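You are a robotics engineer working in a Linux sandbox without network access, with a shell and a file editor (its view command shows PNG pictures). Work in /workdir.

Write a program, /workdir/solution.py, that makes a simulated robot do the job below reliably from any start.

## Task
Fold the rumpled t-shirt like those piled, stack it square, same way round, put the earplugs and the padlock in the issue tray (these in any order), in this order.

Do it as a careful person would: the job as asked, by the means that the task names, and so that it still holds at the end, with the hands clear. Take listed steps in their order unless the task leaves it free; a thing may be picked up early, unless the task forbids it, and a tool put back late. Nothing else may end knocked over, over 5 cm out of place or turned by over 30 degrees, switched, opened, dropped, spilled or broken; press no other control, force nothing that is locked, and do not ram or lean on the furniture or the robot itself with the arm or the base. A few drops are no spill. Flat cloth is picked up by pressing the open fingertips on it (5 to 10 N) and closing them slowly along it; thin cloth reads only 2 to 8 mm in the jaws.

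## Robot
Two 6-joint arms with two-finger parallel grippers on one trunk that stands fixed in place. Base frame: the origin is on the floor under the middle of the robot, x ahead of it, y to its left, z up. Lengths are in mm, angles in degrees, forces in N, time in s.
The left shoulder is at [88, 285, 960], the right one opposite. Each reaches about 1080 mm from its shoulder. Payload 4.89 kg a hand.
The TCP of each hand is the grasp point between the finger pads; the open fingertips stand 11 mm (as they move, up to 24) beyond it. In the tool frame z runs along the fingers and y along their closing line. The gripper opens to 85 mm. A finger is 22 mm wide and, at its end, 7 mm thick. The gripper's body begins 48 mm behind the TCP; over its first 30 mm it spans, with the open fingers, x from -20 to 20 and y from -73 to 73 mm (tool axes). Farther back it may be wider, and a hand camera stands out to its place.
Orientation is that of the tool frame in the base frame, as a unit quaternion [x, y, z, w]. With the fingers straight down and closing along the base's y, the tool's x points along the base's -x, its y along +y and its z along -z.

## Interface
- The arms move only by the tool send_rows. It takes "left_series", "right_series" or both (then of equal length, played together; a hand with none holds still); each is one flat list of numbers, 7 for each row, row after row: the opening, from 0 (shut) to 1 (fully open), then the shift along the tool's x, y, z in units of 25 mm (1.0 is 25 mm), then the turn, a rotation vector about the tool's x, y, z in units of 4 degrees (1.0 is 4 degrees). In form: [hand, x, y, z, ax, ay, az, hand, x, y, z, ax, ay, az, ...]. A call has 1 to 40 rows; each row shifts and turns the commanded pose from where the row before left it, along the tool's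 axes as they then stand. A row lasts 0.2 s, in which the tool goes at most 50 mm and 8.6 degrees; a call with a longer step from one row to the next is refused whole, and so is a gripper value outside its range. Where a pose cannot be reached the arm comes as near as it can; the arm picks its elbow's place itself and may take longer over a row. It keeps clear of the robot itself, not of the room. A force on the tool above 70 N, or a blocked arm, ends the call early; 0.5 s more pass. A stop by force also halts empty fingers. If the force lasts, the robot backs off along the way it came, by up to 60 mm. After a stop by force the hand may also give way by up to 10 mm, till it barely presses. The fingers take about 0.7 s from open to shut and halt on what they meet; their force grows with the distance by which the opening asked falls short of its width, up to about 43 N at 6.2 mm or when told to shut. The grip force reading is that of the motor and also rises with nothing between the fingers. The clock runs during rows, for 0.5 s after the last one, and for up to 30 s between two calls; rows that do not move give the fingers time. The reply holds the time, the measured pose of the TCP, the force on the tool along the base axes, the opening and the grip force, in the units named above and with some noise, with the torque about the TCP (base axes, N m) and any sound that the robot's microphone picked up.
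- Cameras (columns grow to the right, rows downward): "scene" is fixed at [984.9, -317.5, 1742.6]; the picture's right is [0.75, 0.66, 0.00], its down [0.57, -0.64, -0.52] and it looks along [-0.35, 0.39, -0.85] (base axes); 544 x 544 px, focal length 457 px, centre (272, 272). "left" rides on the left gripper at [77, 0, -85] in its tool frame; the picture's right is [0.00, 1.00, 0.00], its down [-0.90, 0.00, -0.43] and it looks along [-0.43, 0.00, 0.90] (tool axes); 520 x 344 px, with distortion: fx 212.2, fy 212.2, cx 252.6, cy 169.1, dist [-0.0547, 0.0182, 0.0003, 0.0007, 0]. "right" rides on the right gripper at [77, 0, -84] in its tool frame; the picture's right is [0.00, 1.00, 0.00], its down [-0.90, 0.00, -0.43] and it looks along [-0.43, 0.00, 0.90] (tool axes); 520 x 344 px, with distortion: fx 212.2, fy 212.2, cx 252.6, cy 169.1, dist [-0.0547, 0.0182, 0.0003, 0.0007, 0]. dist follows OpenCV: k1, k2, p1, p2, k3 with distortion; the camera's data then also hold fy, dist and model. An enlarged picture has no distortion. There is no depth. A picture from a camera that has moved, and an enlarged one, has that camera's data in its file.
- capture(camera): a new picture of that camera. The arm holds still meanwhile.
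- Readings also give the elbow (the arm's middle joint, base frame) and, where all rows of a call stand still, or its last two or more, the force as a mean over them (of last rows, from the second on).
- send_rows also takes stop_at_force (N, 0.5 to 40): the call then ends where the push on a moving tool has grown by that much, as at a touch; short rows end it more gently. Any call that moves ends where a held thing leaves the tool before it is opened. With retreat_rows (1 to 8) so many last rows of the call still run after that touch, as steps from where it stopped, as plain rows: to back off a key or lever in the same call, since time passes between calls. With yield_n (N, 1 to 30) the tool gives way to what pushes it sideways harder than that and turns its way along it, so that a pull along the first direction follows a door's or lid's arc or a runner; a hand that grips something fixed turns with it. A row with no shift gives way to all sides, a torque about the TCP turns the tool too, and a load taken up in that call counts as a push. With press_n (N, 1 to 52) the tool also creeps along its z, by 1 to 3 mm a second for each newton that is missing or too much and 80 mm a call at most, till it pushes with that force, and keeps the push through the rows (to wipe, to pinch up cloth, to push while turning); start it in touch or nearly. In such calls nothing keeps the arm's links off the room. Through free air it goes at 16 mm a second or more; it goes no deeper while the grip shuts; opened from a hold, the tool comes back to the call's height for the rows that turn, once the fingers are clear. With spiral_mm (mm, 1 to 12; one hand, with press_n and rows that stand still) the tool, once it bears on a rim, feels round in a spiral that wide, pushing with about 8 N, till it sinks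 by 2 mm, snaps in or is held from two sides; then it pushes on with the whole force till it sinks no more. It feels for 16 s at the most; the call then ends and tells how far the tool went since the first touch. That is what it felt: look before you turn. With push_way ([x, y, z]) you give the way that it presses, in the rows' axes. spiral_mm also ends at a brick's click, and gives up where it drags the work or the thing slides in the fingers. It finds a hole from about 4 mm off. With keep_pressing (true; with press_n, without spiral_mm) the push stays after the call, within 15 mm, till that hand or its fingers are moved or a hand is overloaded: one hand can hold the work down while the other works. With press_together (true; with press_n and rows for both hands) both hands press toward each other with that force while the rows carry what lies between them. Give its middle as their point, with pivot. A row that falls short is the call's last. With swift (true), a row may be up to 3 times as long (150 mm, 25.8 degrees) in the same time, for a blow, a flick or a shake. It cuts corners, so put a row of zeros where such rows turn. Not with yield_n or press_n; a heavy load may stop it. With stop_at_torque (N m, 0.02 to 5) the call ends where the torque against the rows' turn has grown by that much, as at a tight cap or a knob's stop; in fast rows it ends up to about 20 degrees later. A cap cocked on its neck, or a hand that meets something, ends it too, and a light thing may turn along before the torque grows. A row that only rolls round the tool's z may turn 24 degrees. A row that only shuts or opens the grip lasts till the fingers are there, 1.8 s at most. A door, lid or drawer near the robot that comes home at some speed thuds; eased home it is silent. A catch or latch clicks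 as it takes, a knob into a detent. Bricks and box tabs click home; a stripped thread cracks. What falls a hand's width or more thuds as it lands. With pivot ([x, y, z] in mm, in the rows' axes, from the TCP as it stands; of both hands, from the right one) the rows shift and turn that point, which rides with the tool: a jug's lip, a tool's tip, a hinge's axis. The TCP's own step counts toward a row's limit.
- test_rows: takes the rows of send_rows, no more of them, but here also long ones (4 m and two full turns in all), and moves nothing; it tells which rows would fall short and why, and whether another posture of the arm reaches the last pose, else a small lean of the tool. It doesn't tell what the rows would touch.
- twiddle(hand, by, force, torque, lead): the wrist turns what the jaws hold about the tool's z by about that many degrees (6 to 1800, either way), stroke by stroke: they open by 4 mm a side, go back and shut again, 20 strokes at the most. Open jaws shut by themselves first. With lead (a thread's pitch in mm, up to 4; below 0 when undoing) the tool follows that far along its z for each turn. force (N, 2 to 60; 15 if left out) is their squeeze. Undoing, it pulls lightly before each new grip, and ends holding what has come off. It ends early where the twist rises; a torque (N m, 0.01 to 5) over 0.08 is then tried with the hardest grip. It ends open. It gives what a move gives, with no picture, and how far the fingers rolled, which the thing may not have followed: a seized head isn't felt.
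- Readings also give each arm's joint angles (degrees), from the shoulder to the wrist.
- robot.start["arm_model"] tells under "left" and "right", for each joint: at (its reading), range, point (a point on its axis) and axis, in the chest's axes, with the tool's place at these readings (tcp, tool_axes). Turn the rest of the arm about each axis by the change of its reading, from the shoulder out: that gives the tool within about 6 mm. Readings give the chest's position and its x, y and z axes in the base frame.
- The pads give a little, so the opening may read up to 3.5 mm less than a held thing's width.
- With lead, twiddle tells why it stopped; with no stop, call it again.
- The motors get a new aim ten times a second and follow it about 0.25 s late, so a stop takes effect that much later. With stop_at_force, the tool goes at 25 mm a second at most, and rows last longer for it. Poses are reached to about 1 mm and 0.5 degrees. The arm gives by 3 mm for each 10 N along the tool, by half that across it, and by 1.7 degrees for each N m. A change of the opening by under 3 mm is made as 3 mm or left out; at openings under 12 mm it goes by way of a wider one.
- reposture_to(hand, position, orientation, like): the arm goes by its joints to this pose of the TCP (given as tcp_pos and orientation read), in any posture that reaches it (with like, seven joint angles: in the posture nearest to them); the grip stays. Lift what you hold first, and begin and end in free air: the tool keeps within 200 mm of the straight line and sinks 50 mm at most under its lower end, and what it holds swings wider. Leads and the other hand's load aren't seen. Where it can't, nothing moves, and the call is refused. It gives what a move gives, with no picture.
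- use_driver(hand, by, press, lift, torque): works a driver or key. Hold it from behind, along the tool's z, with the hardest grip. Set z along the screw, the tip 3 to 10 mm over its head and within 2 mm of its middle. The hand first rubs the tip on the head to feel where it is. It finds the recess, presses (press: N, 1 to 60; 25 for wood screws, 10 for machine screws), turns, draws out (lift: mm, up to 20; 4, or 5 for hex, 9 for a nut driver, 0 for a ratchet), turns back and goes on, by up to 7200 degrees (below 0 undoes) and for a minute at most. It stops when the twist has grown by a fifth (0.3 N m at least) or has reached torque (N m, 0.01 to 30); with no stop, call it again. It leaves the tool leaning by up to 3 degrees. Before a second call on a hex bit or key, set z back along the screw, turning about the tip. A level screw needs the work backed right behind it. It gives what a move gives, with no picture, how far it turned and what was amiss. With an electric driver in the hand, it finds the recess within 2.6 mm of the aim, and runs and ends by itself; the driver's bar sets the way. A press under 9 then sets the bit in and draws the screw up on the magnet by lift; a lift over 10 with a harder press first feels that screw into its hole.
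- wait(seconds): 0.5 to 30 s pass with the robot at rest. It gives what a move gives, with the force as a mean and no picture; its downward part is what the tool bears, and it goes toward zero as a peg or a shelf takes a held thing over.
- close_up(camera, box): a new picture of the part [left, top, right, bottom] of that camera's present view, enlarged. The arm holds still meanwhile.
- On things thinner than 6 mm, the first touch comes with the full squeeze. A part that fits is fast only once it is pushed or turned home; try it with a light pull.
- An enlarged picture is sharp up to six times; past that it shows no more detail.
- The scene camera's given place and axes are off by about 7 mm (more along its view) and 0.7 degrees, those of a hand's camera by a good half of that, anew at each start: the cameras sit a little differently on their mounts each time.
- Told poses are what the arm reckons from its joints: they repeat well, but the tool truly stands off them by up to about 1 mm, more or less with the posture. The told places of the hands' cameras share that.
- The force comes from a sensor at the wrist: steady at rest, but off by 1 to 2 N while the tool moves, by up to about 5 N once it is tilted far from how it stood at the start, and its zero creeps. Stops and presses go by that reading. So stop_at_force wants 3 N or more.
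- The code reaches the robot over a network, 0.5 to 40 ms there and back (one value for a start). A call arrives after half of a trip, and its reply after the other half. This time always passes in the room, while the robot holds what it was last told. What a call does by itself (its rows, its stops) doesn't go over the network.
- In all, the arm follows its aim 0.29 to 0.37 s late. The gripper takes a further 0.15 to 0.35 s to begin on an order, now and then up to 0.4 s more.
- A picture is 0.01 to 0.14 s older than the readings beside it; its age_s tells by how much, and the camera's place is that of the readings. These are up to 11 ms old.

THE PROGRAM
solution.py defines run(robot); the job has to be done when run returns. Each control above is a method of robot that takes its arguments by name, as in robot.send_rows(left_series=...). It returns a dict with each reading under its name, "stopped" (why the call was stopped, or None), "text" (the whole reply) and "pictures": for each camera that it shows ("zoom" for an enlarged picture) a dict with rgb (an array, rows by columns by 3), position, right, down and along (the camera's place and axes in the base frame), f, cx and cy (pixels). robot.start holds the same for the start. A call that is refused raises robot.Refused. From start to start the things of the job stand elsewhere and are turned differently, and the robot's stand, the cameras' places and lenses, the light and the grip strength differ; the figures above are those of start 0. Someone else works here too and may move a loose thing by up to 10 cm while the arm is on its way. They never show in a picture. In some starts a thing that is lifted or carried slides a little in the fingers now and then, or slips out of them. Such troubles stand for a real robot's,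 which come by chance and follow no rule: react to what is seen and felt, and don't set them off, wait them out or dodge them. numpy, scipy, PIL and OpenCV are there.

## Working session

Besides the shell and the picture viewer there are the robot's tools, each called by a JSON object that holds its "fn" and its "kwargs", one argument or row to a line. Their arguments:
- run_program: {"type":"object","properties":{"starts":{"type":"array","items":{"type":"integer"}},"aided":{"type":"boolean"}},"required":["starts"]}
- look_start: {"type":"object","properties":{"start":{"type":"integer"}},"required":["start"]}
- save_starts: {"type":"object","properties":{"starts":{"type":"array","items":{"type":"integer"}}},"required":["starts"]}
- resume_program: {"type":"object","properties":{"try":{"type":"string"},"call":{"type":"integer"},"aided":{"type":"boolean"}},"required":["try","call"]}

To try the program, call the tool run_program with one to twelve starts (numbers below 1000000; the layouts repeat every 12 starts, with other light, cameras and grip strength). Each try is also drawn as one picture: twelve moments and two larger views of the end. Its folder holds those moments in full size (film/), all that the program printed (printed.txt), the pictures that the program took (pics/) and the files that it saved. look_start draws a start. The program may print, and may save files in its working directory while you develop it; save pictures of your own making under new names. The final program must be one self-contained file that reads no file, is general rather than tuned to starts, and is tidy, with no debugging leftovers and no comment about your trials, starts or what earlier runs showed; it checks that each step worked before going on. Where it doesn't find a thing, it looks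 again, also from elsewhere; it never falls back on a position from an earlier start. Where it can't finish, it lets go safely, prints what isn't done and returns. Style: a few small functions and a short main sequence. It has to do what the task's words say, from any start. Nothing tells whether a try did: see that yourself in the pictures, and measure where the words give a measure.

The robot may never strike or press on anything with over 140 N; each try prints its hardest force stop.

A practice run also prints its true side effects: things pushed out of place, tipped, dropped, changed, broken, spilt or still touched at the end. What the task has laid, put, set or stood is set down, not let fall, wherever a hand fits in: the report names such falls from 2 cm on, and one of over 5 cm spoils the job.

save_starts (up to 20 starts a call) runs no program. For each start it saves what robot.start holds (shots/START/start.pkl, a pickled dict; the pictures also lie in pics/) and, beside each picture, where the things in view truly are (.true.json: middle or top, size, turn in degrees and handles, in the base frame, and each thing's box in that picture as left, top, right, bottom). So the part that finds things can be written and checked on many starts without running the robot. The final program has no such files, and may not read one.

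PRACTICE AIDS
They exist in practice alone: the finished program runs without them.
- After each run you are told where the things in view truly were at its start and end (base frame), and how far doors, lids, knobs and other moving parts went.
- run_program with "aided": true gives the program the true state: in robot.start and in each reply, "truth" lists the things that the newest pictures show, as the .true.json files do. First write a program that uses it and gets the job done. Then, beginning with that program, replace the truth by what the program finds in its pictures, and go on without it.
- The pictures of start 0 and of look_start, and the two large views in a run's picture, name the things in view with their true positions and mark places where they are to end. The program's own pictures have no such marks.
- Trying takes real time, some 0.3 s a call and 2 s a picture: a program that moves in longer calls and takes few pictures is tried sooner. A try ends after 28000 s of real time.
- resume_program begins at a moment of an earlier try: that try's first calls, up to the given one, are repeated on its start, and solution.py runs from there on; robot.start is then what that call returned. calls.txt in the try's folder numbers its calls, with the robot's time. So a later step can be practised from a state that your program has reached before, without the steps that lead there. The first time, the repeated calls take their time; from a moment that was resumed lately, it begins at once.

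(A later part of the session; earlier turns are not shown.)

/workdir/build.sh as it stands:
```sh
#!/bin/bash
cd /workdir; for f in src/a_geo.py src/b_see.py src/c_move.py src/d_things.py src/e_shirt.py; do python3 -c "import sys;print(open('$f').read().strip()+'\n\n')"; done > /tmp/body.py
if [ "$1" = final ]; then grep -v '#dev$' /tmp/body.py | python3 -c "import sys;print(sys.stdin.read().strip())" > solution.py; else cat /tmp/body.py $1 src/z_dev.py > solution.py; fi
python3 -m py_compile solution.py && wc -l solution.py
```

```bash
cd /workdir; for n in 197 198 200 203; do echo == $n; grep -E "gripped|set down|FAILED|stopped|text" runs/042_start$n/log.txt | sed 's/| l [^|]*//' | cut -c1-190; done; python3 dev/un.py 036 4 - 1.15; cp pics/t.png pics/e036.png
```

```text
== 197
#38 t=34.3 w=31 gripped | r [612, -280, 768] F[0, 0, 0] w40.0 g34.7
#40 t=41.0 w=36 set down | r [603, -512, 768] F[0, 0, 1] w40.0 g34.5
#66 t=69.9 w=58 gripped | r [614, -188, 768] F[0, 0, 1] w39.6 g13.5
#68 t=76.7 w=64 set down | r [601, -435, 768] F[0, 1, 1] w39.6 g13.7
== 198
#36 t=34.9 w=31 gripped | r [704, -416, 768] F[0, 0, 0] w40.6 g37.1
#38 t=42.1 w=36 set down | r [657, -554, 768] F[0, -1, 0] w40.6 g36.9
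#64 t=74.1 w=59 gripped | r [696, -318, 767] F[0, -1, 0] w39.8 g11.9
#66 t=81.2 w=65 set down | r [659, -481, 766] F[0, -1, 0] w39.8 g11.8
== 200
#38 t=36.9 w=33 gripped | r [632, -371, 768] F[0, 0, 0] w40.6 g30.6
#40 t=43.5 w=38 set down | r [610, -558, 769] F[0, 0, 0] w40.6 g29.8
#66 t=74.5 w=60 gripped | r [664, -262, 768] F[0, 0, 0] w39.8 g12.0
#68 t=81.8 w=66 set down | r [611, -482, 767] F[0, 0, 1] w39.8 g12.7
== 203
#44 t=43.5 w=34 FAILED move_item: the right hand holds nothing | r [630, -500, 768] F[0, 0, 0] w14.5 g0.0
#65 t=71.6 w=53 gripped | r [667, -443, 767] F[0, 0, 0] w40.0 g32.4
#67 t=78.2 w=58 set down | r [603, -554, 768] F[0, 0, 1] w40.0 g32.7
#93 t=109.2 w=81 gripped | r [651, -252, 768] F[0, 0, 0] w39.2 g15.9
#95 t=116.6 w=87 set down | r [604, -481, 774] F[0, 0, 0] w39.2 g16.4
192 pile at start [ 929. -361.] 9.5 358 290 | stack at end [ 922. -372.] 7.6 378 300
193 pile at start [ 935. -510.] 0.0 356 286 | stack at end [ 972. -508.] 15.5 378 321
194 pile at start [ 937. -487.] -9.5 363 290 | stack at end [ 937. -496.] -4.6 372 310
195 pile at start [ 929. -397.] 5.0 364 295 | stack at end [ 929. -392.] 5.2 397 294
196 pile at start [ 892. -509.] 12.2 356 287 | stack at end [ 896. -502.] 19.2 385 304
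197 pile at start [ 850. -290.] -1.6 358 295 | stack at end [ 851. -280.] -4.4 384 291
198 pile at start [ 972. -405.] -2.6 357 290 | stack at end [ 967. -408.] -5.9 393 286
199 pile at start [ 914. -355.] 4.1 357 291 | stack at end [ 919. -363.] 7.1 383 297
200 pile at start [ 896. -380.] -0.9 360 292 | stack at end [ 894. -378.] -1.7 378 296
201 pile at start [ 970. -383.] 8.1 360 291 | stack at end [ 981. -388.] 11.8 396 296
202 pile at start [1067. -278.] 3.5 360 290 | stack at end [1064. -271.] 9.8 403 291
203 pile at start [ 910. -513.] 13.7 360 291 | stack at end [ 921. -505.] 26.6 378 314
```

View /workdir/pics/e036.png

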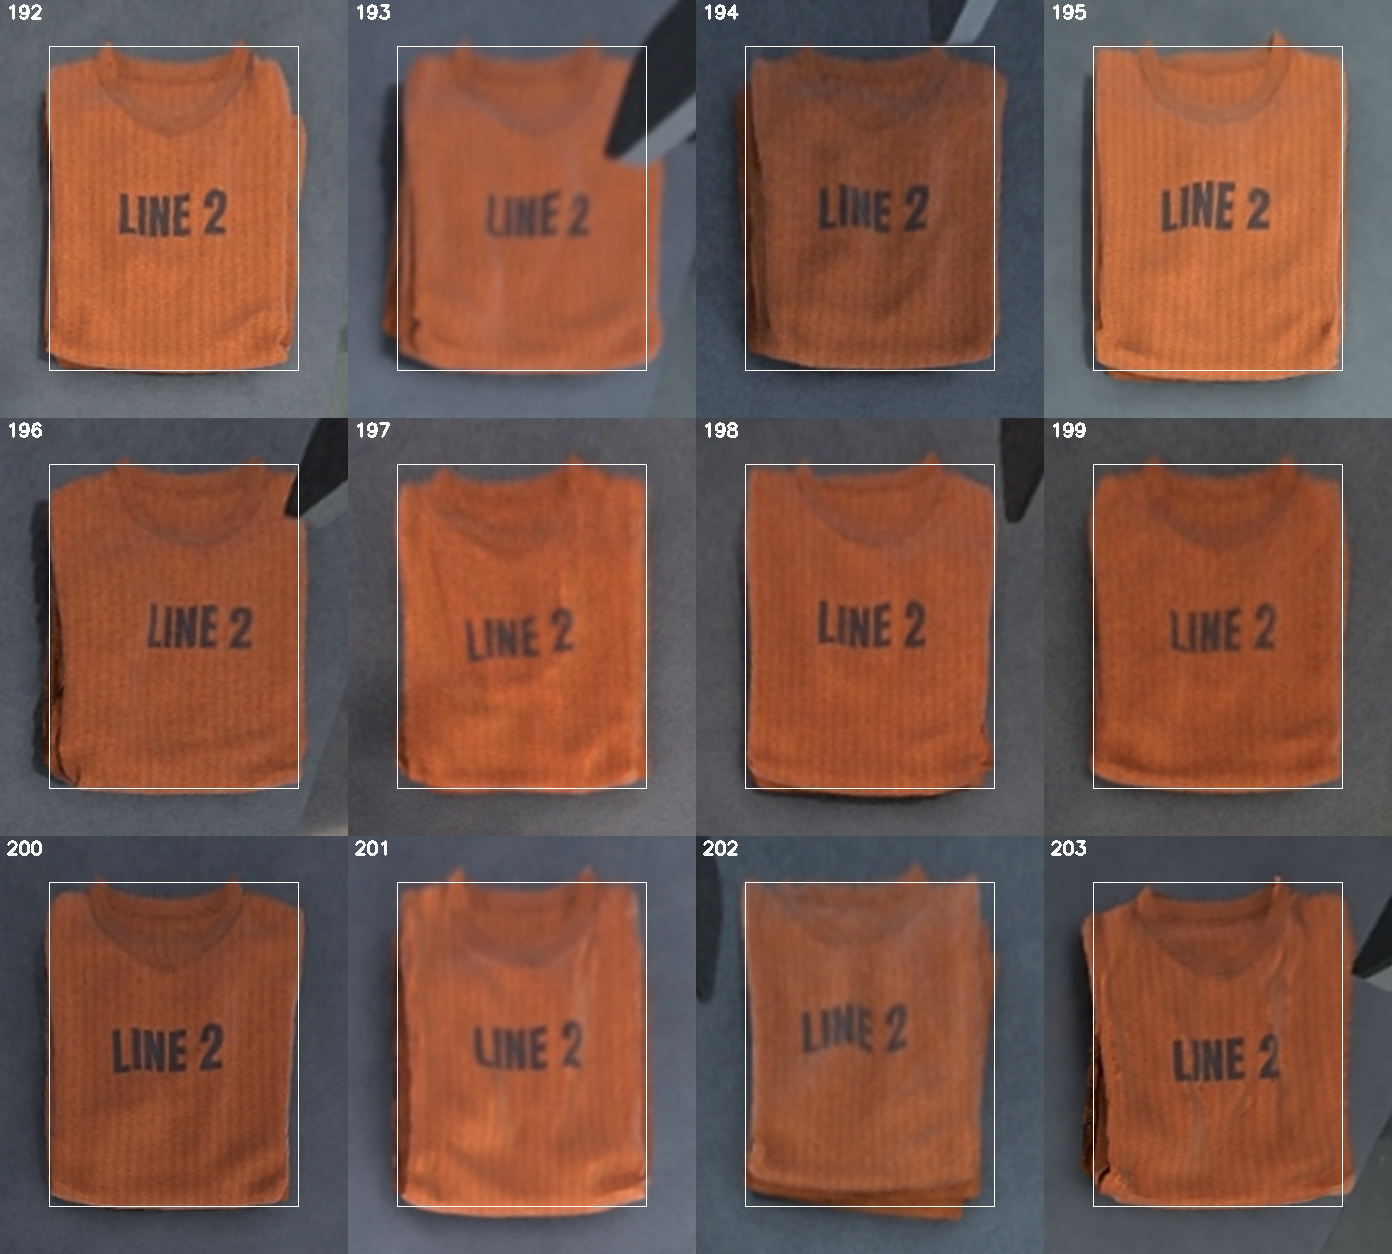

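```bash
cd /workdir && cat dev/seq.py; cat dev/un2.py; python3 dev/un2.py 036 192,193,194,196,202,203 1.6; cp pics/t.png pics/u4.png
```

```text
import sys,glob,os,re; sys.path.insert(0,'/workdir/dev')
from vis import *
# usage: seq.py rundir first last cols mmperpx x0 x1 y0 y1 z: pairs of high looks as one top view
d=sys.argv[1]; a,b,cols=map(int,sys.argv[2:5]); s=float(sys.argv[5]); x0,x1,y0,y1,z=map(float,sys.argv[6:11])
R=[f for f in sorted(glob.glob(d+'/pics/*right.png')) if load(f)['position'][2]>1200]
ims=[]
for k,f in list(enumerate(R))[a:b or None]:
    n=int(os.path.basename(f)[:3]); r=load(f); l=load(f'{d}/pics/{n-1:03d}_left.png')
    A=ortho(l,z,x0,x1,y0,y1,s); B=ortho(r,z,x0,x1,y0,y1,s); mid=(l['position'][1]+r['position'][1])/2
    c=int(np.clip((y1-mid)/s,0,A.shape[1])); A[:,c:]=B[:,c:]; A=grid(A,x0,x1,y0,y1,s); cv2.putText(A,f'{k}:{n}',(30,30),0,.6,(255,255,255),2); ims.append(A)
print(len(R)); sheet(ims,cols,'/workdir/pics/t.png',1)
import sys,glob,os,re; sys.path.insert(0,'/workdir/dev')
from vis import *
import importlib.util
spec=importlib.util.spec_from_file_location('sol','/tmp/solution_033.py'); S=importlib.util.module_from_spec(spec); spec.loader.exec_module(S)
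# usage: un2.py run [starts|-] scale: pile before stacking | stack after it, same frame
run=sys.argv[1]; only=[int(i) for i in sys.argv[2].split(',')] if len(sys.argv)>2 and sys.argv[2]!='-' else None
s=float(sys.argv[3]) if len(sys.argv)>3 else 1.3
def arr(p): return {k:(np.array(v,float) if isinstance(v,list) else v) for k,v in p.items()}
def view(p,box,z,s=s):
    c=box.centre; u=S.way(box.yaw); v=np.array([u[1],-u[0]])
    A,B=np.meshgrid(np.arange(240,-240,-s),np.arange(-200,200,s),indexing='ij'); W=c+A[...,None]*u+B[...,None]*v
    uv=np.nan_to_num(project(p,np.dstack([W,np.full_like(A,z)])),nan=-9).astype(np.float32)
    return np.ascontiguousarray(cv2.remap(p['rgb'],uv[...,0]-.5,uv[...,1]-.5,cv2.INTER_CUBIC))
ims=[]
for d in sorted(glob.glob(f'/workdir/runs/{run}_*'),key=lambda p:int(re.findall(r'\d+',p)[-1])):
    n=int(re.findall(r'\d+',d)[-1])
    if only and n not in only: continue
    R=[arr(load(f)) for f in sorted(glob.glob(d+'/pics/*right.png'))]; R=[p for p in R if p['position'][2]>1200]
    found=[]
    for k,p in enumerate(R):
        if k<10: continue
        m=S.blobs(S.coloured(S.mosaic([p],770),'orange')&(S.Y<20),60000)
        for b in m[:1]:
            box=S.box_of(b,90)
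            if abs(box.yaw-90)<25 and box.width<345 and box.centre[1]<-100: found.append((k,box))
    k1,st=found[-1]; k0=k1-1
    m=S.blobs(S.coloured(S.mosaic([R[k0]],775),'orange')&(st.local(S.GRID)[...,0]<st.length/2+2)&(S.Y<60),60000)[0]; pile=S.box_of(m,90)
    a=view(R[k0],pile,775); b=view(R[k1],pile,788)
    px=lambda al,ac:(int((ac+200)/s),int((240-al)/s))
    cnt=cv2.findContours(S.coloured(S.balanced(a),'orange').astype(np.uint8),cv2.RETR_EXTERNAL,cv2.CHAIN_APPROX_NONE)[0]
    L=pile.local(S.GRID[m])
    m2=S.blobs(S.coloured(S.mosaic([R[k1]],788),'orange')&(S.Y<60),60000)[0]; L2=pile.local(S.GRID[m2])
    def edges(L):
        side=lambda lo,hi:np.round([np.max(L[(L[:,0]>lo)&(L[:,0]<hi),1]),-np.min(L[(L[:,0]>lo)&(L[:,0]<hi),1])])
        end=lambda lo,hi:np.round([np.max(L[(L[:,1]>lo)&(L[:,1]<hi),0]),-np.min(L[(L[:,1]>lo)&(L[:,1]<hi),0])])
        return np.hstack([side(100,140),side(-140,-100),end(100,120),end(-120,-100)])
    e=edges(L2)-edges(L)
    print(n,'outline beyond the pile: collar end L/R',e[:2],'fold end L/R',e[2:4],'shoulder L/R',e[[4,6]],'fold L/R',e[[5,7]])
    for im in (a,b): cv2.rectangle(im,px(pile.length/2,-143),px(-pile.length/2,143),(255,255,255),1)
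    cv2.putText(a,str(n),(6,18),0,.6,(255,255,255),2); ims.append(np.hstack([a,b]))
sheet(ims,2,'/workdir/pics/t.png',1)
192 outline beyond the pile: collar end L/R [ 6. 10.] fold end L/R [6. 3.] shoulder L/R [12.  3.] fold L/R [10. 14.]
193 outline beyond the pile: collar end L/R [12. -8.] fold end L/R [ 4. 10.] shoulder L/R [2. 8.] fold L/R [26. 20.]
194 outline beyond the pile: collar end L/R [ 1. 11.] fold end L/R [3. 2.] shoulder L/R [ 2. -4.] fold L/R [12. 24.]
196 outline beyond the pile: collar end L/R [12.  2.] fold end L/R [4. 8.] shoulder L/R [12. 26.] fold L/R [20. 18.]
202 outline beyond the pile: collar end L/R [10. -9.] fold end L/R [ 2. -2.] shoulder L/R [11. 14.] fold L/R [3. 4.]
203 outline beyond the pile: collar end L/R [26. -2.] fold end L/R [0. 8.] shoulder L/R [6. 6.] fold L/R [20. 12.]
```

View /workdir/pics/u4.png

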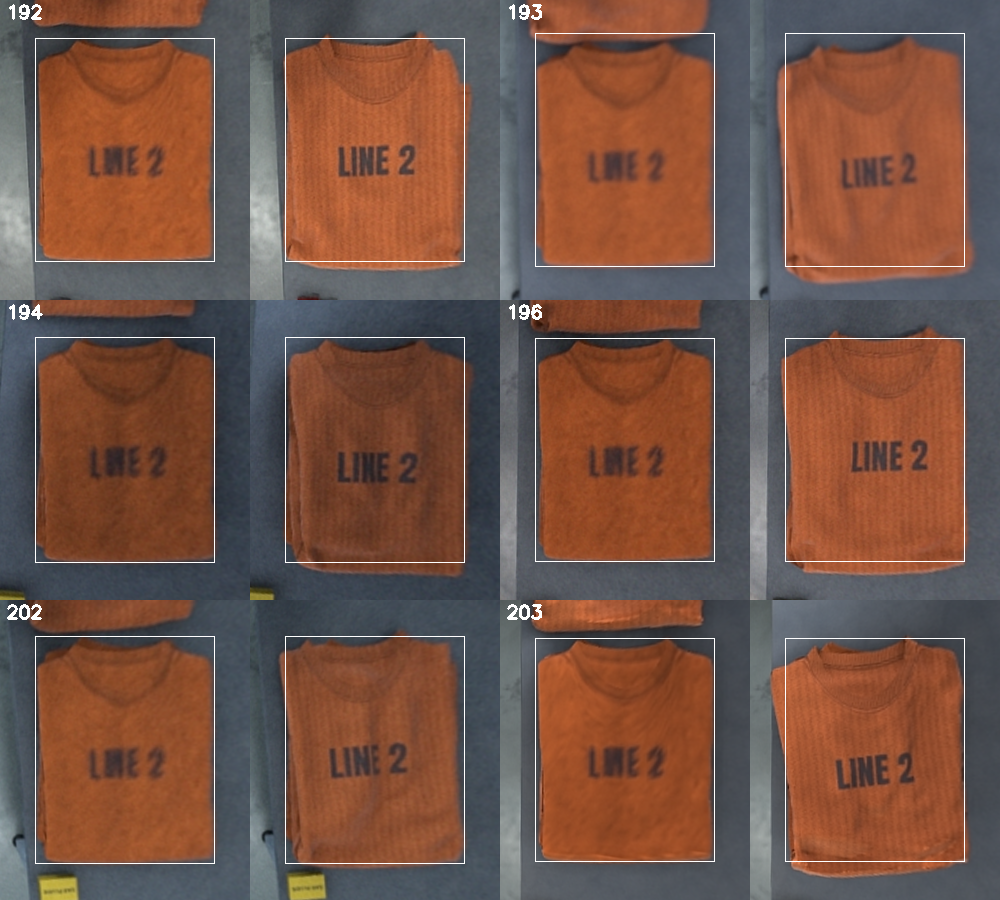

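```bash
cd /workdir && cat dev/st.py; for r in 031 032 034; do echo == $r; python3 dev/st.py $r 2>&1 | cut -c1-220 | head -30; done; ls runs | cut -c1-3 | uniq -c | tail -14
```

```text
import sys,glob,os,re; sys.path.insert(0,'/workdir/dev')
from vis import *
# usage: st.py run stages cols scale [starts] [x0,x1,y0,y1] : top view at the look that precedes the k-th scene picture; stage = name in the log
run=sys.argv[1]; stages=sys.argv[2].split(','); cols=int(sys.argv[3]); s=float(sys.argv[4])
only=[int(i) for i in sys.argv[5].split(',')] if len(sys.argv)>5 and sys.argv[5]!='-' else None
a=(*([int(v) for v in sys.argv[6].split(',')] if len(sys.argv)>6 else (540,1140,-420,520)),s)
Z={'stacked':790,'home':790,'packet':755,'fold2':750}
ims=[]
for d in sorted(glob.glob(f'/workdir/runs/{run}_*'),key=lambda p:int(re.findall(r'\d+',p)[-1])):
    if only and int(re.findall(r'\d+',d)[-1]) not in only: continue
    fs=sorted(glob.glob(d+'/pics/*.png'),key=lambda f:int(os.path.basename(f).split('_')[0]))
    prs=[(f,g) for f,g in zip(fs,fs[1:]) if f.endswith('left.png') and g.endswith('right.png') and not os.path.basename(f).startswith('000')]
    L=open(d+'/log.txt').read().split('\n'); row=[]
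    for st in stages:
        name,_,nth=st.partition(':')
        hits=[i for i,l in enumerate(L) if l.strip().startswith(name+' own')]
        if len(hits)<=int(nth or 0): row.append(np.zeros((10,10,3),np.uint8)); continue
        n=next((int(l[1:].split()[0]) for l in L[hits[int(nth or 0)]:] if l.startswith('#')),9999)
        k=sum(1 for l in open(d+'/calls.txt') if l.split()[0].isdigit() and int(l.split()[0])<n and ('capture' in l or 'close_up' in l))
        taken=[f for f in fs if not os.path.basename(f).startswith('000')][:k]
        f,g=[p for p in prs if p[1] in taken][-1]
        P,Q=load(f),load(g); z=Z.get(name,744)
        A,B=ortho(P,z,*a),ortho(Q,z,*a)
        c=max(0,int((a[3]-(P['position'][1]+Q['position'][1])/2)/s)); A[:,c:]=B[:,c:]
        im=grid(A,*a); cv2.putText(im,os.path.basename(d)[9:]+' '+name,(30,30),0,.6,(255,255,255),2); row.append(im)
    if any(len(r)>10 for r in row): ims+=row
sheet(ims,cols,'/workdir/pics/t.png',1)
== 031
Traceback (most recent call last):
  File "/workdir/dev/st.py", line 4, in <module>
    run=sys.argv[1]; stages=sys.argv[2].split(','); cols=int(sys.argv[3]); s=float(sys.argv[4])
                            ~~~~~~~~^^^
IndexError: list index out of range
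== 032
Traceback (most recent call last):
  File "/workdir/dev/st.py", line 4, in <module>
    run=sys.argv[1]; stages=sys.argv[2].split(','); cols=int(sys.argv[3]); s=float(sys.argv[4])
                            ~~~~~~~~^^^
IndexError: list index out of range
== 034
Traceback (most recent call last):
  File "/workdir/dev/st.py", line 4, in <module>
    run=sys.argv[1]; stages=sys.argv[2].split(','); cols=int(sys.argv[3]); s=float(sys.argv[4])
                            ~~~~~~~~^^^
IndexError: list index out of range
      1 029
      1 030
      1 031
     12 032
     12 033
     12 034
     12 035
     12 036
      1 037
      1 038
      1 039
      1 040
      1 041
      4 042
```

```bash
cd /workdir && python3 dev/seq.py runs/036_start202 -22 -10 4 2.0 560 1320 -640 60 775; cp pics/t.png pics/u5.png
```

```text
52
```

View /workdir/runs/036_start202/film/11_609s.png

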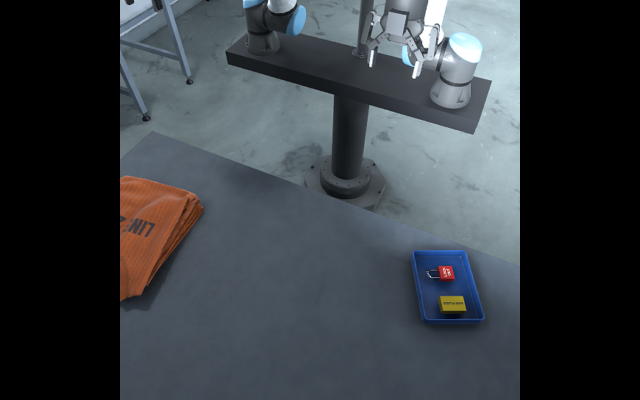

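```bash
cd /workdir && cat dev/fin.py; for r in 032 034; do echo == $r; python3 dev/fin.py $r 2>&1 | cut -c1-220 | head -40; done
```

```text
import sys,glob,os,re; sys.path.insert(0,'/workdir/dev')
from vis import *
# usage: fin.py run stage(stacked|home) cols [starts] [scale]: zoom laid onto the pile's top in the pile's frame, with the top slab's true outline
run,stage,cols=sys.argv[1],sys.argv[2],int(sys.argv[3]); only=[int(i) for i in sys.argv[4].split(',')] if len(sys.argv)>4 and sys.argv[4]!='-' else None
s=float(sys.argv[5]) if len(sys.argv)>5 else .9
nums=lambda t:[float(v) for v in re.findall(r'-?\d+\.?\d*',t)]
ims=[]
for d in sorted(glob.glob(f'/workdir/runs/{run}_*'),key=lambda p:int(re.findall(r'\d+',p)[-1])):
    if only and int(re.findall(r'\d+',d)[-1]) not in only: continue
    L=open(d+'/log.txt').read().split('\n'); g=lambda k:next((nums(l.split(k,1)[1]) for l in L if k in l),None)
    P,P0,S=g(stage+' pile ['),g(stage+' pile0 ['),g(stage+' own')
    zs=sorted(glob.glob(d+'/pics/*zoom.png'),key=lambda f:int(os.path.basename(f).split('_')[0]))
    if not P or len(zs)<2: continue
    p=load(zs[1 if stage=='stacked' else 2]); c=np.array(P[:2]); a=np.radians(P[3]+90); u=np.array([np.cos(a),np.sin(a)]); v=np.array([u[1],-u[0]])
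    A,B=np.meshgrid(np.arange(240,-240,-s),np.arange(-200,200,s),indexing='ij')
    W=c+A[...,None]*u+B[...,None]*v
    uv=np.nan_to_num(project(p,np.dstack([W,np.full_like(A,786)])),nan=-9).astype(np.float32)
    im=np.ascontiguousarray(cv2.remap(p['rgb'],uv[...,0]-.5,uv[...,1]-.5,cv2.INTER_CUBIC))
    px=lambda al,ac:(int((ac+200)/s),int((240-al)/s))
    cv2.rectangle(im,px(186,-143),px(-186,143),(255,255,255),1)
    loc=lambda q:((np.array(q[:2])-c)@u,(np.array(q[:2])-c)@v)
    pts=[loc(S[i:i+2]) for i in (0,3,6,9,12)]; cs=[loc(S[i:i+2]) for i in (17,20,23,26)]
    for q in pts: cv2.circle(im,px(*q),3,(0,255,0),1)
    for q in cs: cv2.circle(im,px(*q),3,(0,255,255),-1)
    cv2.putText(im,f'{os.path.basename(d)[9:]} top {S[16]:.0f}',(10,20),0,.6,(255,255,255),2); ims.append(im)
    print(os.path.basename(d)[9:],'top',S[16],'open',S[15],'neck',np.round(pts[4]),'corners',np.round(cs).astype(int).tolist(),'hem',np.round(pts[:2]).astype(int).tolist(),'low slab',np.round(loc(P0)),P0[3]-P[3])
sheet(ims,cols,'/workdir/pics/t.png',1)
== 032
Traceback (most recent call last):
  File "/workdir/dev/fin.py", line 4, in <module>
    run,stage,cols=sys.argv[1],sys.argv[2],int(sys.argv[3]); only=[int(i) for i in sys.argv[4].split(',')] if len(sys.argv)>4 and sys.argv[4]!='-' else None
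                               ~~~~~~~~^^^
IndexError: list index out of range
== 034
Traceback (most recent call last):
  File "/workdir/dev/fin.py", line 4, in <module>
    run,stage,cols=sys.argv[1],sys.argv[2],int(sys.argv[3]); only=[int(i) for i in sys.argv[4].split(',')] if len(sys.argv)>4 and sys.argv[4]!='-' else None
                               ~~~~~~~~^^^
IndexError: list index out of range
```

```bash
cd /workdir && for r in 032 034; do for st in stacked home; do echo == $r $st; python3 dev/fin.py $r $st 4 2>&1 | cut -c1-220 | head -14; done; done
```

```text
== 032 stacked
144 top 815.0 open 0.3 neck [178.  28.] corners [[161, 139], [170, -123], [-164, -144], [-165, 129]] hem [[105, -62], [111, 17]] low slab [17.  6.] -4.0
145 top 813.0 open 0.28 neck [150.   7.] corners [[134, 137], [143, -134], [-188, -137], [-191, 122]] hem [[79, -26], [98, 30]] low slab [ 6. 12.] -7.0
146 top 819.0 open 0.31 neck [157.  -6.] corners [[145, 145], [140, -143], [-191, -142], [-193, 137]] hem [[83, -69], [74, 36]] low slab [17.  5.] -4.0
147 top 814.0 open 0.29 neck [179. -14.] corners [[160, 129], [155, -140], [-153, -133], [-177, 125]] hem [[132, -52], [109, 40]] low slab [18.  6.] -3.0
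148 top 815.0 open 0.3 neck [175.  10.] corners [[159, 141], [159, -147], [-173, -142], [-166, 130]] hem [[83, -31], [100, 33]] low slab [18.  2.] -3.0
149 top 819.0 open 0.29 neck [182.  -4.] corners [[150, -128], [-162, -136], [-175, 125], [162, 134]] hem [[103, -73], [114, 63]] low slab [17.  4.] -3.0
150 top 815.0 open 0.29 neck [168.  17.] corners [[163, 134], [151, -137], [-178, -141], [-174, 137]] hem [[97, -53], [99, 49]] low slab [18.  6.] -3.0
151 top 809.0 open 0.3 neck [178.   9.] corners [[162, 149], [172, -134], [-169, -142], [-174, 132]] hem [[94, -49], [95, 24]] low slab [17.  3.] -2.0
152 top 815.0 open 0.29 neck [166.   3.] corners [[140, 157], [156, -138], [-159, -141], [-178, 115]] hem [[108, -23], [115, 52]] low slab [15.  2.] -3.0
153 top 817.0 open 0.3 neck [176.  -6.] corners [[168, 123], [160, -140], [-188, -125], [-180, 136]] hem [[80, -27], [77, 51]] low slab [19. 13.] -4.0
154 top 823.0 open 0.29 neck [168. -32.] corners [[161, 126], [140, -162], [-178, -128], [-159, 130]] hem [[119, -63], [114, 24]] low slab [20. 16.] -7.0
155 top 818.0 open 0.32 neck [186.  10.] corners [[167, 154], [168, -144], [-166, -137], [-176, 127]] hem [[83, -62], [102, 28]] low slab [17.  3.] -3.0
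== 032 home
144 top 814.0 open 0.3 neck [177.  33.] corners [[168, -119], [-166, -135], [-164, 139], [161, 144]] hem [[104, -56], [111, 24]] low slab [ 16. -10.] -3.0
145 top 812.0 open 0.28 neck [147.  13.] corners [[135, -136], [-191, -130], [-193, 130], [132, 144]] hem [[78, -19], [96, 37]] low slab [  5. -11.] 0.0
146 top 818.0 open 0.31 neck [154.  -5.] corners [[-195, -134], [-193, 146], [145, 148], [134, -142]] hem [[80, -66], [73, 39]] low slab [17. -3.] -2.0
147 top 813.0 open 0.29 neck [180.  -9.] corners [[159, -136], [-149, -135], [-179, 124], [159, 135]] hem [[135, -47], [110, 44]] low slab [  7. -12.] 2.0
148 top 815.0 open 0.3 neck [173.  13.] corners [[159, -144], [-174, -139], [-174, 125], [158, 144]] hem [[83, -27], [99, 36]] low slab [14. -4.] -3.0
149 top 819.0 open 0.29 neck [181.  -4.] corners [[-162, -136], [-176, 123], [162, 135], [149, -129]] hem [[103, -73], [114, 63]] low slab [20.  2.] -2.0
150 top 814.0 open 0.3 neck [168.  20.] corners [[-178, -138], [-173, 140], [164, 136], [150, -134]] hem [[97, -49], [100, 52]] low slab [18.  2.] -2.0
151 top 809.0 open 0.31 neck [177.  14.] corners [[172, -131], [-167, -140], [-174, 134], [161, 155]] hem [[95, -44], [96, 28]] low slab [ 12. -11.] -1.0
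152 top 814.0 open 0.29 neck [165.   7.] corners [[-158, -137], [-179, 120], [139, 163], [158, -133]] hem [[108, -18], [115, 57]] low slab [17. -1.] -3.0
153 top 816.0 open 0.3 neck [175.   5.] corners [[160, -129], [-187, -118], [-188, 138], [167, 136]] hem [[80, -16], [77, 62]] low slab [18. -7.] -5.0
154 top 822.0 open 0.29 neck [171. -28.] corners [[144, -158], [-175, -122], [-153, 136], [166, 131]] hem [[123, -60], [119, 29]] low slab [10. -4.] -7.0
155 top 817.0 open 0.32 neck [185.  15.] corners [[168, -140], [-163, -135], [-175, 131], [167, 159]] hem [[84, -57], [103, 33]] low slab [13.  2.] -3.0
== 034 stacked
168 top 817.0 open 0.29 neck [167.  40.] corners [[151, 148], [148, -137], [-157, -150], [-167, 127]] hem [[83, -71], [139, 36]] low slab [17.  4.] -3.0
169 top 814.0 open 0.3 neck [172. -10.] corners [[163, 121], [134, -156], [-172, -143], [-173, 132]] hem [[86, -59], [100, 21]] low slab [15. 13.] -6.0
170 top 813.0 open 0.29 neck [171.  13.] corners [[157, 145], [163, -130], [-172, -141], [-183, 126]] hem [[97, -37], [95, 30]] low slab [18.  2.] -3.0
171 top 817.0 open 0.29 neck [166.  21.] corners [[150, -120], [-180, -133], [-182, 130], [156, 143]] hem [[94, -74], [101, 19]] low slab [17.  6.] -3.0
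172 top 817.0 open 0.3 neck [167.  22.] corners [[171, 132], [130, -146], [-186, -142], [-187, 136]] hem [[73, -54], [93, 19]] low slab [17.  4.] -3.0
173 top 820.0 open 0.3 neck [174.  50.] corners [[162, 144], [153, -143], [-168, -139], [-175, 126]] hem [[92, -54], [120, 23]] low slab [16.  3.] -3.0
174 top 818.0 open 0.28 neck [169.  -3.] corners [[159, 117], [121, -148], [-175, -121], [-159, 126]] hem [[113, -97], [127, 35]] low slab [16.  8.] -4.0
175 top 818.0 open 0.29 neck [171.  44.] corners [[167, 142], [141, -148], [-148, -143], [-169, 125]] hem [[89, -58], [109, 16]] low slab [18.  4.] -3.0
176 top 815.0 open 0.29 neck [162.  26.] corners [[155, 141], [129, -156], [-182, -126], [-178, 133]] hem [[67, -49], [103, 38]] low slab [17.  4.] -3.0
177 top 815.0 open 0.29 neck [179.  14.] corners [[165, 125], [146, -135], [-174, -137], [-179, 131]] hem [[92, -72], [91, 0]] low slab [16. 16.] -10.0
178 top 814.0 open 0.29 neck [166. -14.] corners [[163, 119], [141, -144], [-182, -132], [-179, 131]] hem [[94, -64], [112, 14]] low slab [16. 12.] -5.0
179 top 813.0 open 0.3 neck [187.   7.] corners [[191, 115], [156, -160], [-165, -136], [-165, 130]] hem [[93, -60], [115, 18]] low slab [20.  4.] -3.0
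== 034 home
168 top 818.0 open 0.29 neck [167.  46.] corners [[148, -131], [-158, -145], [-166, 133], [151, 155]] hem [[84, -65], [139, 42]] low slab [16. -9.] -3.0
169 top 814.0 open 0.3 neck [171.  -3.] corners [[132, -151], [-173, -136], [-174, 139], [162, 128]] hem [[86, -52], [100, 27]] low slab [16. -5.] -6.0
170 top 811.0 open 0.29 neck [169.  14.] corners [[-174, -136], [-183, 132], [157, 148], [161, -129]] hem [[96, -34], [95, 32]] low slab [19.  1.] -2.0
171 top 816.0 open 0.3 neck [164.  29.] corners [[150, -113], [-180, -128], [-184, 136], [155, 150]] hem [[94, -67], [100, 27]] low slab [17. -6.] -2.0
172 top 816.0 open 0.3 neck [166.  28.] corners [[132, -140], [-187, -138], [-188, 139], [170, 140]] hem [[73, -49], [94, 25]] low slab [14.  1.] -3.0
173 top 819.0 open 0.29 neck [176.  48.] corners [[-171, -134], [-171, 130], [166, 142], [151, -145]] hem [[91, -55], [122, 23]] low slab [16.  6.] -2.0
174 top 818.0 open 0.28 neck [168.   7.] corners [[127, -141], [-173, -120], [-164, 125], [156, 126]] hem [[116, -88], [124, 43]] low slab [ 13. -16.] 1.0
175 top 817.0 open 0.29 neck [170.  51.] corners [[145, -142], [-147, -143], [-172, 125], [165, 148]] hem [[91, -52], [109, 22]] low slab [ 17. -14.] -2.0
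176 top 815.0 open 0.3 neck [162.  21.] corners [[128, -161], [-182, -128], [-175, 134], [158, 137]] hem [[68, -52], [104, 34]] low slab [  4. -15.] 4.0
177 top 813.0 open 0.29 neck [180.  16.] corners [[148, -134], [-174, -136], [-178, 132], [165, 126]] hem [[94, -70], [93, 1]] low slab [ 5. -8.] 3.0
178 top 814.0 open 0.29 neck [169.  -8.] corners [[146, -140], [-179, -129], [-173, 137], [167, 124]] hem [[99, -59], [117, 19]] low slab [5. 1.] -6.0
179 top 814.0 open 0.3 neck [187.  10.] corners [[155, -154], [-165, -129], [-163, 136], [192, 121]] hem [[95, -55], [117, 24]] low slab [17. -0.] -3.0
```

```bash
cd /workdir && ./build.sh final && cp solution.py /tmp/solution_043.py && rm -rf /tmp/src_043 && cp -r src /tmp/src_043 && diff /tmp/solution_036.py solution.py; awk 'length>120' solution.py | wc -l; grep -n "note(\|truth\|#dev\|open(" solution.py | head
```

```text
915 solution.py
317a318,324
>     def force(self, hand):
>         return self.reply[hand + "_gripper_force"]
> 
>     def holds(self, hand):
>         """Whether the fingers are shut on cloth or squeeze a thing."""
>         return self.width(hand) > 1 and (not self.pose[hand].opening or self.force(hand) > 8)
> 
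331c338,339
<         carrying = any(not any(pose.opening for pose in [self.pose[hand], *path]) for hand, path in paths.items())
---
>         carrying = any(self.holds(hand) and all(pose.opening <= self.pose[hand].opening for pose in path)
>                        for hand, path in paths.items())
421c429
<             slack = [hand for hand in spots if self.reply[hand + "_gripper_force"] < 13]
---
>             slack = [hand for hand in spots if self.force(hand) < 13]
441c449,457
<     def check_hold(self, hands=HANDS, least=1.0):
---
>     def squeeze(self, hand, force):
>         """Shuts the fingers step by step until they press with that force."""
>         for width in np.arange(self.pose[hand].opening * 85 - 3.1, 12, -3.1):
>             self.go(**{hand: Pose(opening=width / 85)})
>             if self.force(hand) > force:
>                 break
>         self.check_hold([hand])
> 
>     def check_hold(self, hands=HANDS):
443c459
<             if self.width(hand) < least:
---
>             if not self.holds(hand):
457a474
> SQUEEZE = {"earplugs": 11, "padlock": 24}  # N; a full grip can crush a card box
477c494
<     holding = [hand for hand in HANDS if not arms.pose[hand].opening and arms.width(hand) > 1]
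---
>     holding = [hand for hand in HANDS if arms.holds(hand)]
560,561c577
<     arms.go(right=Pose(opening=0))
<     arms.check_hold(["right"], 15)
---
>     arms.squeeze("right", SQUEEZE[name])
565c581
<     arms.check_hold(["right"], 15)
---
>     arms.check_hold(["right"])
0
```

{"fn": "run_program", "kwargs": {
  "starts": [204,205,206,207,208,209,210,211,212,213,214,215]
}}

```text
start 204: the program ran to its end; ended at 598 s after 336 calls; force stops 0; side effects: none; picture: runs/043_start204/film.png
truly, at the start (base frame, mm): rumpled orange t-shirt middle [859.0, 139.0, 759.0], its own corners (two of the hem, then the upper outer ends) [[758.0, 264.0, 743.0], [861.0, 79.0, 755.0], [821.0, 199.0, 741.0], [827.0, 369.0, 741.0]], the middle of its top edge [894.0, 227.0, 742.0], 26% lying open; earplugs middle [666.0, -253.0, 751.0], turned -71.0 degrees; issue tray top [812.0, 546.0, 744.0], turned -70.0 degrees; padlock middle [685.0, -85.0, 750.0], turned 17.0 degrees; issue tray middle [812.0, 546.0, 757.0], turned -70.0 degrees; folded orange t-shirt middle [934.0, -356.0, 769.0], turned -81.0 degrees
truly, at the end (base frame, mm): rumpled orange t-shirt middle [914.0, -367.0, 789.0], its own corners (two of the hem, then the upper outer ends) [[1020.0, -299.0, 788.0], [1030.0, -389.0, 788.0], [989.0, -291.0, 790.0], [996.0, -393.0, 790.0]], the middle of its top edge [1106.0, -339.0, 781.0], 30% lying open; earplugs middle [850.0, 580.0, 755.0], turned -71.0 degrees; issue tray top [813.0, 558.0, 744.0], turned -71.0 degrees; padlock middle [758.0, 570.0, 754.0], turned 19.0 degrees

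start 205: the program ran to its end; ended at 599 s after 334 calls; force stops 0; side effects: none; picture: runs/043_start205/film.png
truly, at the start (base frame, mm): rumpled orange t-shirt middle [867.0, 0.0, 759.0], its own corners (two of the hem, then the upper outer ends) [[783.0, 136.0, 743.0], [863.0, -60.0, 755.0], [837.0, 64.0, 741.0], [865.0, 232.0, 741.0]], the middle of its top edge [913.0, 83.0, 742.0], 25% lying open; earplugs middle [752.0, -313.0, 751.0], turned -88.0 degrees; issue tray top [941.0, 336.0, 744.0], turned -92.0 degrees; padlock middle [712.0, -486.0, 750.0], turned -170.0 degrees
truly, at the end (base frame, mm): rumpled orange t-shirt middle [946.0, -520.0, 791.0], its own corners (two of the hem, then the upper outer ends) [[1070.0, -444.0, 787.0], [1073.0, -526.0, 786.0], [1015.0, -444.0, 791.0], [1008.0, -546.0, 791.0]], the middle of its top edge [1125.0, -483.0, 781.0], 28% lying open; earplugs middle [982.0, 335.0, 755.0], turned -92.0 degrees; issue tray top [942.0, 334.0, 744.0], turned -92.0 degrees; padlock middle [898.0, 320.0, 754.0], turned 178.0 degrees

start 206: the program ran to its end; ended at 635 s after 354 calls; force stops 0; side effects: none; picture: runs/043_start206/film.png
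truly, at the start (base frame, mm): rumpled orange t-shirt middle [821.0, 0.0, 759.0], its own corners (two of the hem, then the upper outer ends) [[756.0, 146.0, 743.0], [808.0, -59.0, 755.0], [800.0, 68.0, 741.0], [850.0, 230.0, 741.0]], the middle of its top edge [877.0, 75.0, 742.0], 26% lying open; earplugs middle [664.0, -359.0, 751.0], turned -95.0 degrees; issue tray top [810.0, 367.0, 744.0], turned -57.0 degrees; padlock middle [679.0, -541.0, 750.0], turned -178.0 degrees
truly, at the end (base frame, mm): rumpled orange t-shirt middle [915.0, -492.0, 791.0], its own corners (two of the hem, then the upper outer ends) [[1016.0, -480.0, 785.0], [1026.0, -542.0, 786.0], [1003.0, -493.0, 796.0], [1006.0, -479.0, 799.0]], the middle of its top edge [1099.0, -505.0, 781.0], 29% lying open; earplugs middle [843.0, 385.0, 755.0], turned -57.0 degrees; issue tray top [807.0, 362.0, 744.0], turned -57.0 degrees; padlock middle [776.0, 318.0, 754.0], turned -147.0 degrees
Trying again: the fingers met something at the earplugs

start 207: the program ran to its end; ended at 566 s after 333 calls; force stops 0; side effects: none; picture: runs/043_start207/film.png
truly, at the start (base frame, mm): rumpled orange t-shirt middle [771.0, 103.0, 759.0], its own corners (two of the hem, then the upper outer ends) [[691.0, 241.0, 743.0], [764.0, 43.0, 755.0], [743.0, 168.0, 741.0], [776.0, 335.0, 741.0]], the middle of its top edge [819.0, 184.0, 742.0], 26% lying open; earplugs middle [630.0, -181.0, 751.0], turned -77.0 degrees; issue tray top [852.0, 445.0, 744.0], turned -107.0 degrees; padlock middle [636.0, -393.0, 750.0], turned -179.0 degrees
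truly, at the end (base frame, mm): rumpled orange t-shirt middle [899.0, -390.0, 790.0], its own corners (two of the hem, then the upper outer ends) [[995.0, -354.0, 788.0], [1003.0, -416.0, 787.0], [984.0, -336.0, 791.0], [988.0, -434.0, 792.0]], the middle of its top edge [1098.0, -402.0, 776.0], 31% lying open; earplugs middle [886.0, 417.0, 755.0], turned -107.0 degrees; issue tray top [850.0, 440.0, 744.0], turned -107.0 degrees; padlock middle [795.0, 430.0, 754.0], turned 163.0 degrees

start 208: the program ran to its end; ended at 590 s after 340 calls; force stops 0; side effects: none; picture: runs/043_start208/film.png
truly, at the start (base frame, mm): rumpled orange t-shirt middle [777.0, -17.0, 759.0], its own corners (two of the hem, then the upper outer ends) [[667.0, 100.0, 743.0], [784.0, -77.0, 755.0], [735.0, 40.0, 741.0], [729.0, 210.0, 741.0]], the middle of its top edge [805.0, 73.0, 742.0], 26% lying open; earplugs middle [643.0, -306.0, 751.0], turned -99.0 degrees; issue tray top [751.0, 359.0, 744.0], turned -60.0 degrees; padlock middle [640.0, -533.0, 750.0], turned -169.0 degrees; folded orange t-shirt middle [897.0, -508.0, 769.0], turned -79.0 degrees; issue tray middle [751.0, 359.0, 757.0], turned -60.0 degrees; folded orange t-shirt middle [913.0, -506.0, 749.0], turned -81.0 degrees
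truly, at the end (base frame, mm): rumpled orange t-shirt middle [866.0, -511.0, 790.0], its own corners (two of the hem, then the upper outer ends) [[965.0, -453.0, 788.0], [984.0, -527.0, 785.0], [955.0, -451.0, 790.0], [957.0, -548.0, 795.0]], the middle of its top edge [1055.0, -496.0, 781.0], 30% lying open; earplugs middle [786.0, 373.0, 755.0], turned -60.0 degrees; issue tray top [751.0, 357.0, 744.0], turned -60.0 degrees; padlock middle [717.0, 317.0, 754.0], turned -150.0 degrees

start 209: the program ran to its end; ended at 593 s after 360 calls; force stops 0; side effects: none; picture: runs/043_start209/film.png
truly, at the start (base frame, mm): rumpled orange t-shirt middle [726.0, 194.0, 759.0], its own corners (two of the hem, then the upper outer ends) [[620.0, 313.0, 743.0], [732.0, 133.0, 755.0], [686.0, 252.0, 741.0], [685.0, 422.0, 741.0]], the middle of its top edge [757.0, 283.0, 742.0], 26% lying open; earplugs middle [621.0, -187.0, 751.0], turned -90.0 degrees; issue tray top [769.0, 557.0, 744.0], turned -72.0 degrees; padlock middle [619.0, -295.0, 750.0], turned -178.0 degrees; folded orange t-shirt middle [860.0, -294.0, 769.0], turned -92.0 degrees; folded orange t-shirt middle [877.0, -305.0, 749.0], turned -95.0 degrees
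truly, at the end (base frame, mm): rumpled orange t-shirt middle [835.0, -302.0, 790.0], its own corners (two of the hem, then the upper outer ends) [[946.0, -248.0, 797.0], [950.0, -359.0, 787.0], [914.0, -237.0, 796.0], [922.0, -348.0, 791.0]], the middle of its top edge [1021.0, -319.0, 781.0], 29% lying open; earplugs middle [804.0, 563.0, 755.0], turned -72.0 degrees; issue tray top [769.0, 551.0, 744.0], turned -72.0 degrees; padlock middle [723.0, 524.0, 754.0], turned -163.0 degrees
Trying again: the right hand holds nothing

start 210: the program ran to its end; ended at 554 s after 332 calls; force stops 0; side effects: none; picture: runs/043_start210/film.png
truly, at the start (base frame, mm): rumpled orange t-shirt middle [846.0, 115.0, 759.0], its own corners (two of the hem, then the upper outer ends) [[754.0, 246.0, 743.0], [844.0, 54.0, 755.0], [812.0, 177.0, 741.0], [830.0, 346.0, 741.0]], the middle of its top edge [886.0, 200.0, 742.0], 26% lying open; earplugs middle [697.0, -318.0, 751.0], turned -79.0 degrees; issue tray top [881.0, 445.0, 744.0], turned -83.0 degrees; padlock middle [707.0, -433.0, 750.0], turned 176.0 degrees; issue tray middle [881.0, 445.0, 757.0], turned -83.0 degrees
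truly, at the end (base frame, mm): rumpled orange t-shirt middle [959.0, -401.0, 789.0], its own corners (two of the hem, then the upper outer ends) [[1098.0, -338.0, 788.0], [1081.0, -442.0, 785.0], [1058.0, -363.0, 785.0], [1013.0, -438.0, 789.0]], the middle of its top edge [1139.0, -388.0, 781.0], 29% lying open; earplugs middle [921.0, 464.0, 755.0], turned -83.0 degrees; issue tray top [882.0, 449.0, 744.0], turned -83.0 degrees; padlock middle [833.0, 429.0, 754.0], turned -173.0 degrees

start 211: the program ran to its end; ended at 264 s after 168 calls; force stops 0; side effects: none; picture: runs/043_start211/film.png
truly, at the start (base frame, mm): rumpled orange t-shirt middle [792.0, 136.0, 759.0], its own corners (two of the hem, then the upper outer ends) [[678.0, 249.0, 743.0], [802.0, 76.0, 755.0], [748.0, 191.0, 741.0], [736.0, 361.0, 741.0]], the middle of its top edge [817.0, 227.0, 742.0], 25% lying open; earplugs middle [675.0, -257.0, 751.0], turned 127.0 degrees; issue tray top [770.0, 555.0, 744.0], turned -90.0 degrees; padlock middle [686.0, -355.0, 750.0], turned -174.0 degrees; issue tray middle [770.0, 555.0, 757.0], turned -90.0 degrees; folded orange t-shirt middle [922.0, -350.0, 769.0], turned -87.0 degrees
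truly, at the end (base frame, mm): rumpled orange t-shirt middle [822.0, 307.0, 775.0], its own corners (two of the hem, then the upper outer ends) [[776.0, 213.0, 742.0], [657.0, 289.0, 764.0], [811.0, 267.0, 741.0], [912.0, 326.0, 801.0]], the middle of its top edge [896.0, 332.0, 743.0], 15% lying open; earplugs middle [660.0, -484.0, 751.0], turned 0.0 degrees; issue tray top [771.0, 555.0, 744.0], turned -90.0 degrees; padlock middle [634.0, -554.0, 750.0], turned 90.0 degrees
Trying again: stopped in row 22 (right hand): the held thing left the tool; the commanded pose is now the measured one
Not done: folding and stacking the shirt: the left hand holds nothing
Trying again: the shirt lies in the tray's way
Not done: putting the earplugs and the padlock in the tray: the shirt lies in the tray's way

start 212: the program ran to its end; ended at 598 s after 342 calls; force stops 0; side effects: none; picture: runs/043_start212/film.png
truly, at the start (base frame, mm): rumpled orange t-shirt middle [728.0, 80.0, 759.0], its own corners (two of the hem, then the upper outer ends) [[628.0, 205.0, 743.0], [730.0, 20.0, 755.0], [690.0, 140.0, 741.0], [698.0, 311.0, 741.0]], the middle of its top edge [763.0, 168.0, 742.0], 25% lying open; earplugs middle [663.0, -265.0, 751.0], turned -82.0 degrees; issue tray top [820.0, 431.0, 744.0], turned -93.0 degrees; padlock middle [632.0, -387.0, 750.0], turned -178.0 degrees; folded orange t-shirt middle [897.0, -380.0, 769.0], turned -91.0 degrees; folded orange t-shirt middle [914.0, -390.0, 749.0], turned -94.0 degrees
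truly, at the end (base frame, mm): rumpled orange t-shirt middle [872.0, -376.0, 789.0], its own corners (two of the hem, then the upper outer ends) [[974.0, -338.0, 788.0], [978.0, -430.0, 787.0], [962.0, -313.0, 791.0], [954.0, -415.0, 789.0]], the middle of its top edge [1075.0, -376.0, 776.0], 31% lying open; earplugs middle [869.0, 409.0, 755.0], turned -94.0 degrees; issue tray top [822.0, 419.0, 744.0], turned -93.0 degrees; padlock middle [777.0, 398.0, 754.0], turned 177.0 degrees

start 213: the program ran to its end; ended at 609 s after 353 calls; force stops 0; side effects: none; picture: runs/043_start213/film.png
truly, at the start (base frame, mm): rumpled orange t-shirt middle [886.0, 98.0, 759.0], its own corners (two of the hem, then the upper outer ends) [[816.0, 242.0, 743.0], [876.0, 39.0, 755.0], [863.0, 165.0, 741.0], [908.0, 330.0, 741.0]], the middle of its top edge [940.0, 176.0, 742.0], 25% lying open; earplugs middle [723.0, -282.0, 751.0], turned -74.0 degrees; issue tray top [895.0, 442.0, 744.0], turned -113.0 degrees; padlock middle [725.0, -446.0, 750.0], turned -173.0 degrees
truly, at the end (base frame, mm): rumpled orange t-shirt middle [967.0, -376.0, 791.0], its own corners (two of the hem, then the upper outer ends) [[1067.0, -294.0, 787.0], [1103.0, -379.0, 785.0], [1041.0, -302.0, 790.0], [1035.0, -398.0, 792.0]], the middle of its top edge [1144.0, -326.0, 781.0], 29% lying open; earplugs middle [933.0, 433.0, 755.0], turned -113.0 degrees; issue tray top [893.0, 443.0, 744.0], turned -113.0 degrees; padlock middle [843.0, 449.0, 754.0], turned 157.0 degrees

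start 214: the program ran to its end; ended at 624 s after 348 calls; force stops 0; side effects: none; picture: runs/043_start214/film.png
truly, at the start (base frame, mm): rumpled orange t-shirt middle [855.0, 205.0, 759.0], its own corners (two of the hem, then the upper outer ends) [[749.0, 325.0, 743.0], [860.0, 144.0, 755.0], [815.0, 263.0, 741.0], [814.0, 433.0, 741.0]], the middle of its top edge [887.0, 294.0, 742.0], 26% lying open; earplugs middle [745.0, -109.0, 751.0], turned -113.0 degrees; issue tray top [832.0, 600.0, 744.0], turned -64.0 degrees; padlock middle [762.0, -294.0, 750.0], turned 169.0 degrees; issue tray middle [832.0, 600.0, 757.0], turned -64.0 degrees
truly, at the end (base frame, mm): rumpled orange t-shirt middle [1046.0, -281.0, 790.0], its own corners (two of the hem, then the upper outer ends) [[1151.0, -227.0, 789.0], [1155.0, -303.0, 786.0], [1127.0, -206.0, 789.0], [1131.0, -315.0, 791.0]], the middle of its top edge [1241.0, -268.0, 781.0], 29% lying open; earplugs middle [864.0, 620.0, 755.0], turned -65.0 degrees; issue tray top [830.0, 600.0, 744.0], turned -65.0 degrees; padlock middle [794.0, 565.0, 754.0], turned -155.0 degrees

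start 215: the program ran to its end; ended at 594 s after 339 calls; force stops 0; side effects: none; picture: runs/043_start215/film.png
truly, at the start (base frame, mm): rumpled orange t-shirt middle [774.0, -9.0, 759.0], its own corners (two of the hem, then the upper outer ends) [[655.0, 98.0, 743.0], [787.0, -68.0, 755.0], [727.0, 44.0, 741.0], [706.0, 213.0, 741.0]], the middle of its top edge [795.0, 84.0, 742.0], 26% lying open; earplugs middle [649.0, -249.0, 751.0], turned 115.0 degrees; issue tray top [721.0, 385.0, 744.0], turned -57.0 degrees; padlock middle [628.0, -511.0, 750.0], turned 164.0 degrees; folded orange t-shirt middle [916.0, -507.0, 769.0], turned -77.0 degrees; folded orange t-shirt middle [932.0, -506.0, 749.0], turned -79.0 degrees; issue tray middle [721.0, 385.0, 757.0], turned -57.0 degrees
truly, at the end (base frame, mm): rumpled orange t-shirt middle [893.0, -517.0, 789.0], its own corners (two of the hem, then the upper outer ends) [[987.0, -451.0, 788.0], [1012.0, -518.0, 788.0], [974.0, -451.0, 790.0], [982.0, -539.0, 791.0]], the middle of its top edge [1082.0, -488.0, 781.0], 30% lying open; earplugs middle [752.0, 414.0, 755.0], turned 123.0 degrees; issue tray top [720.0, 390.0, 744.0], turned -57.0 degrees; padlock middle [691.0, 347.0, 754.0], turned -147.0 degrees
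```

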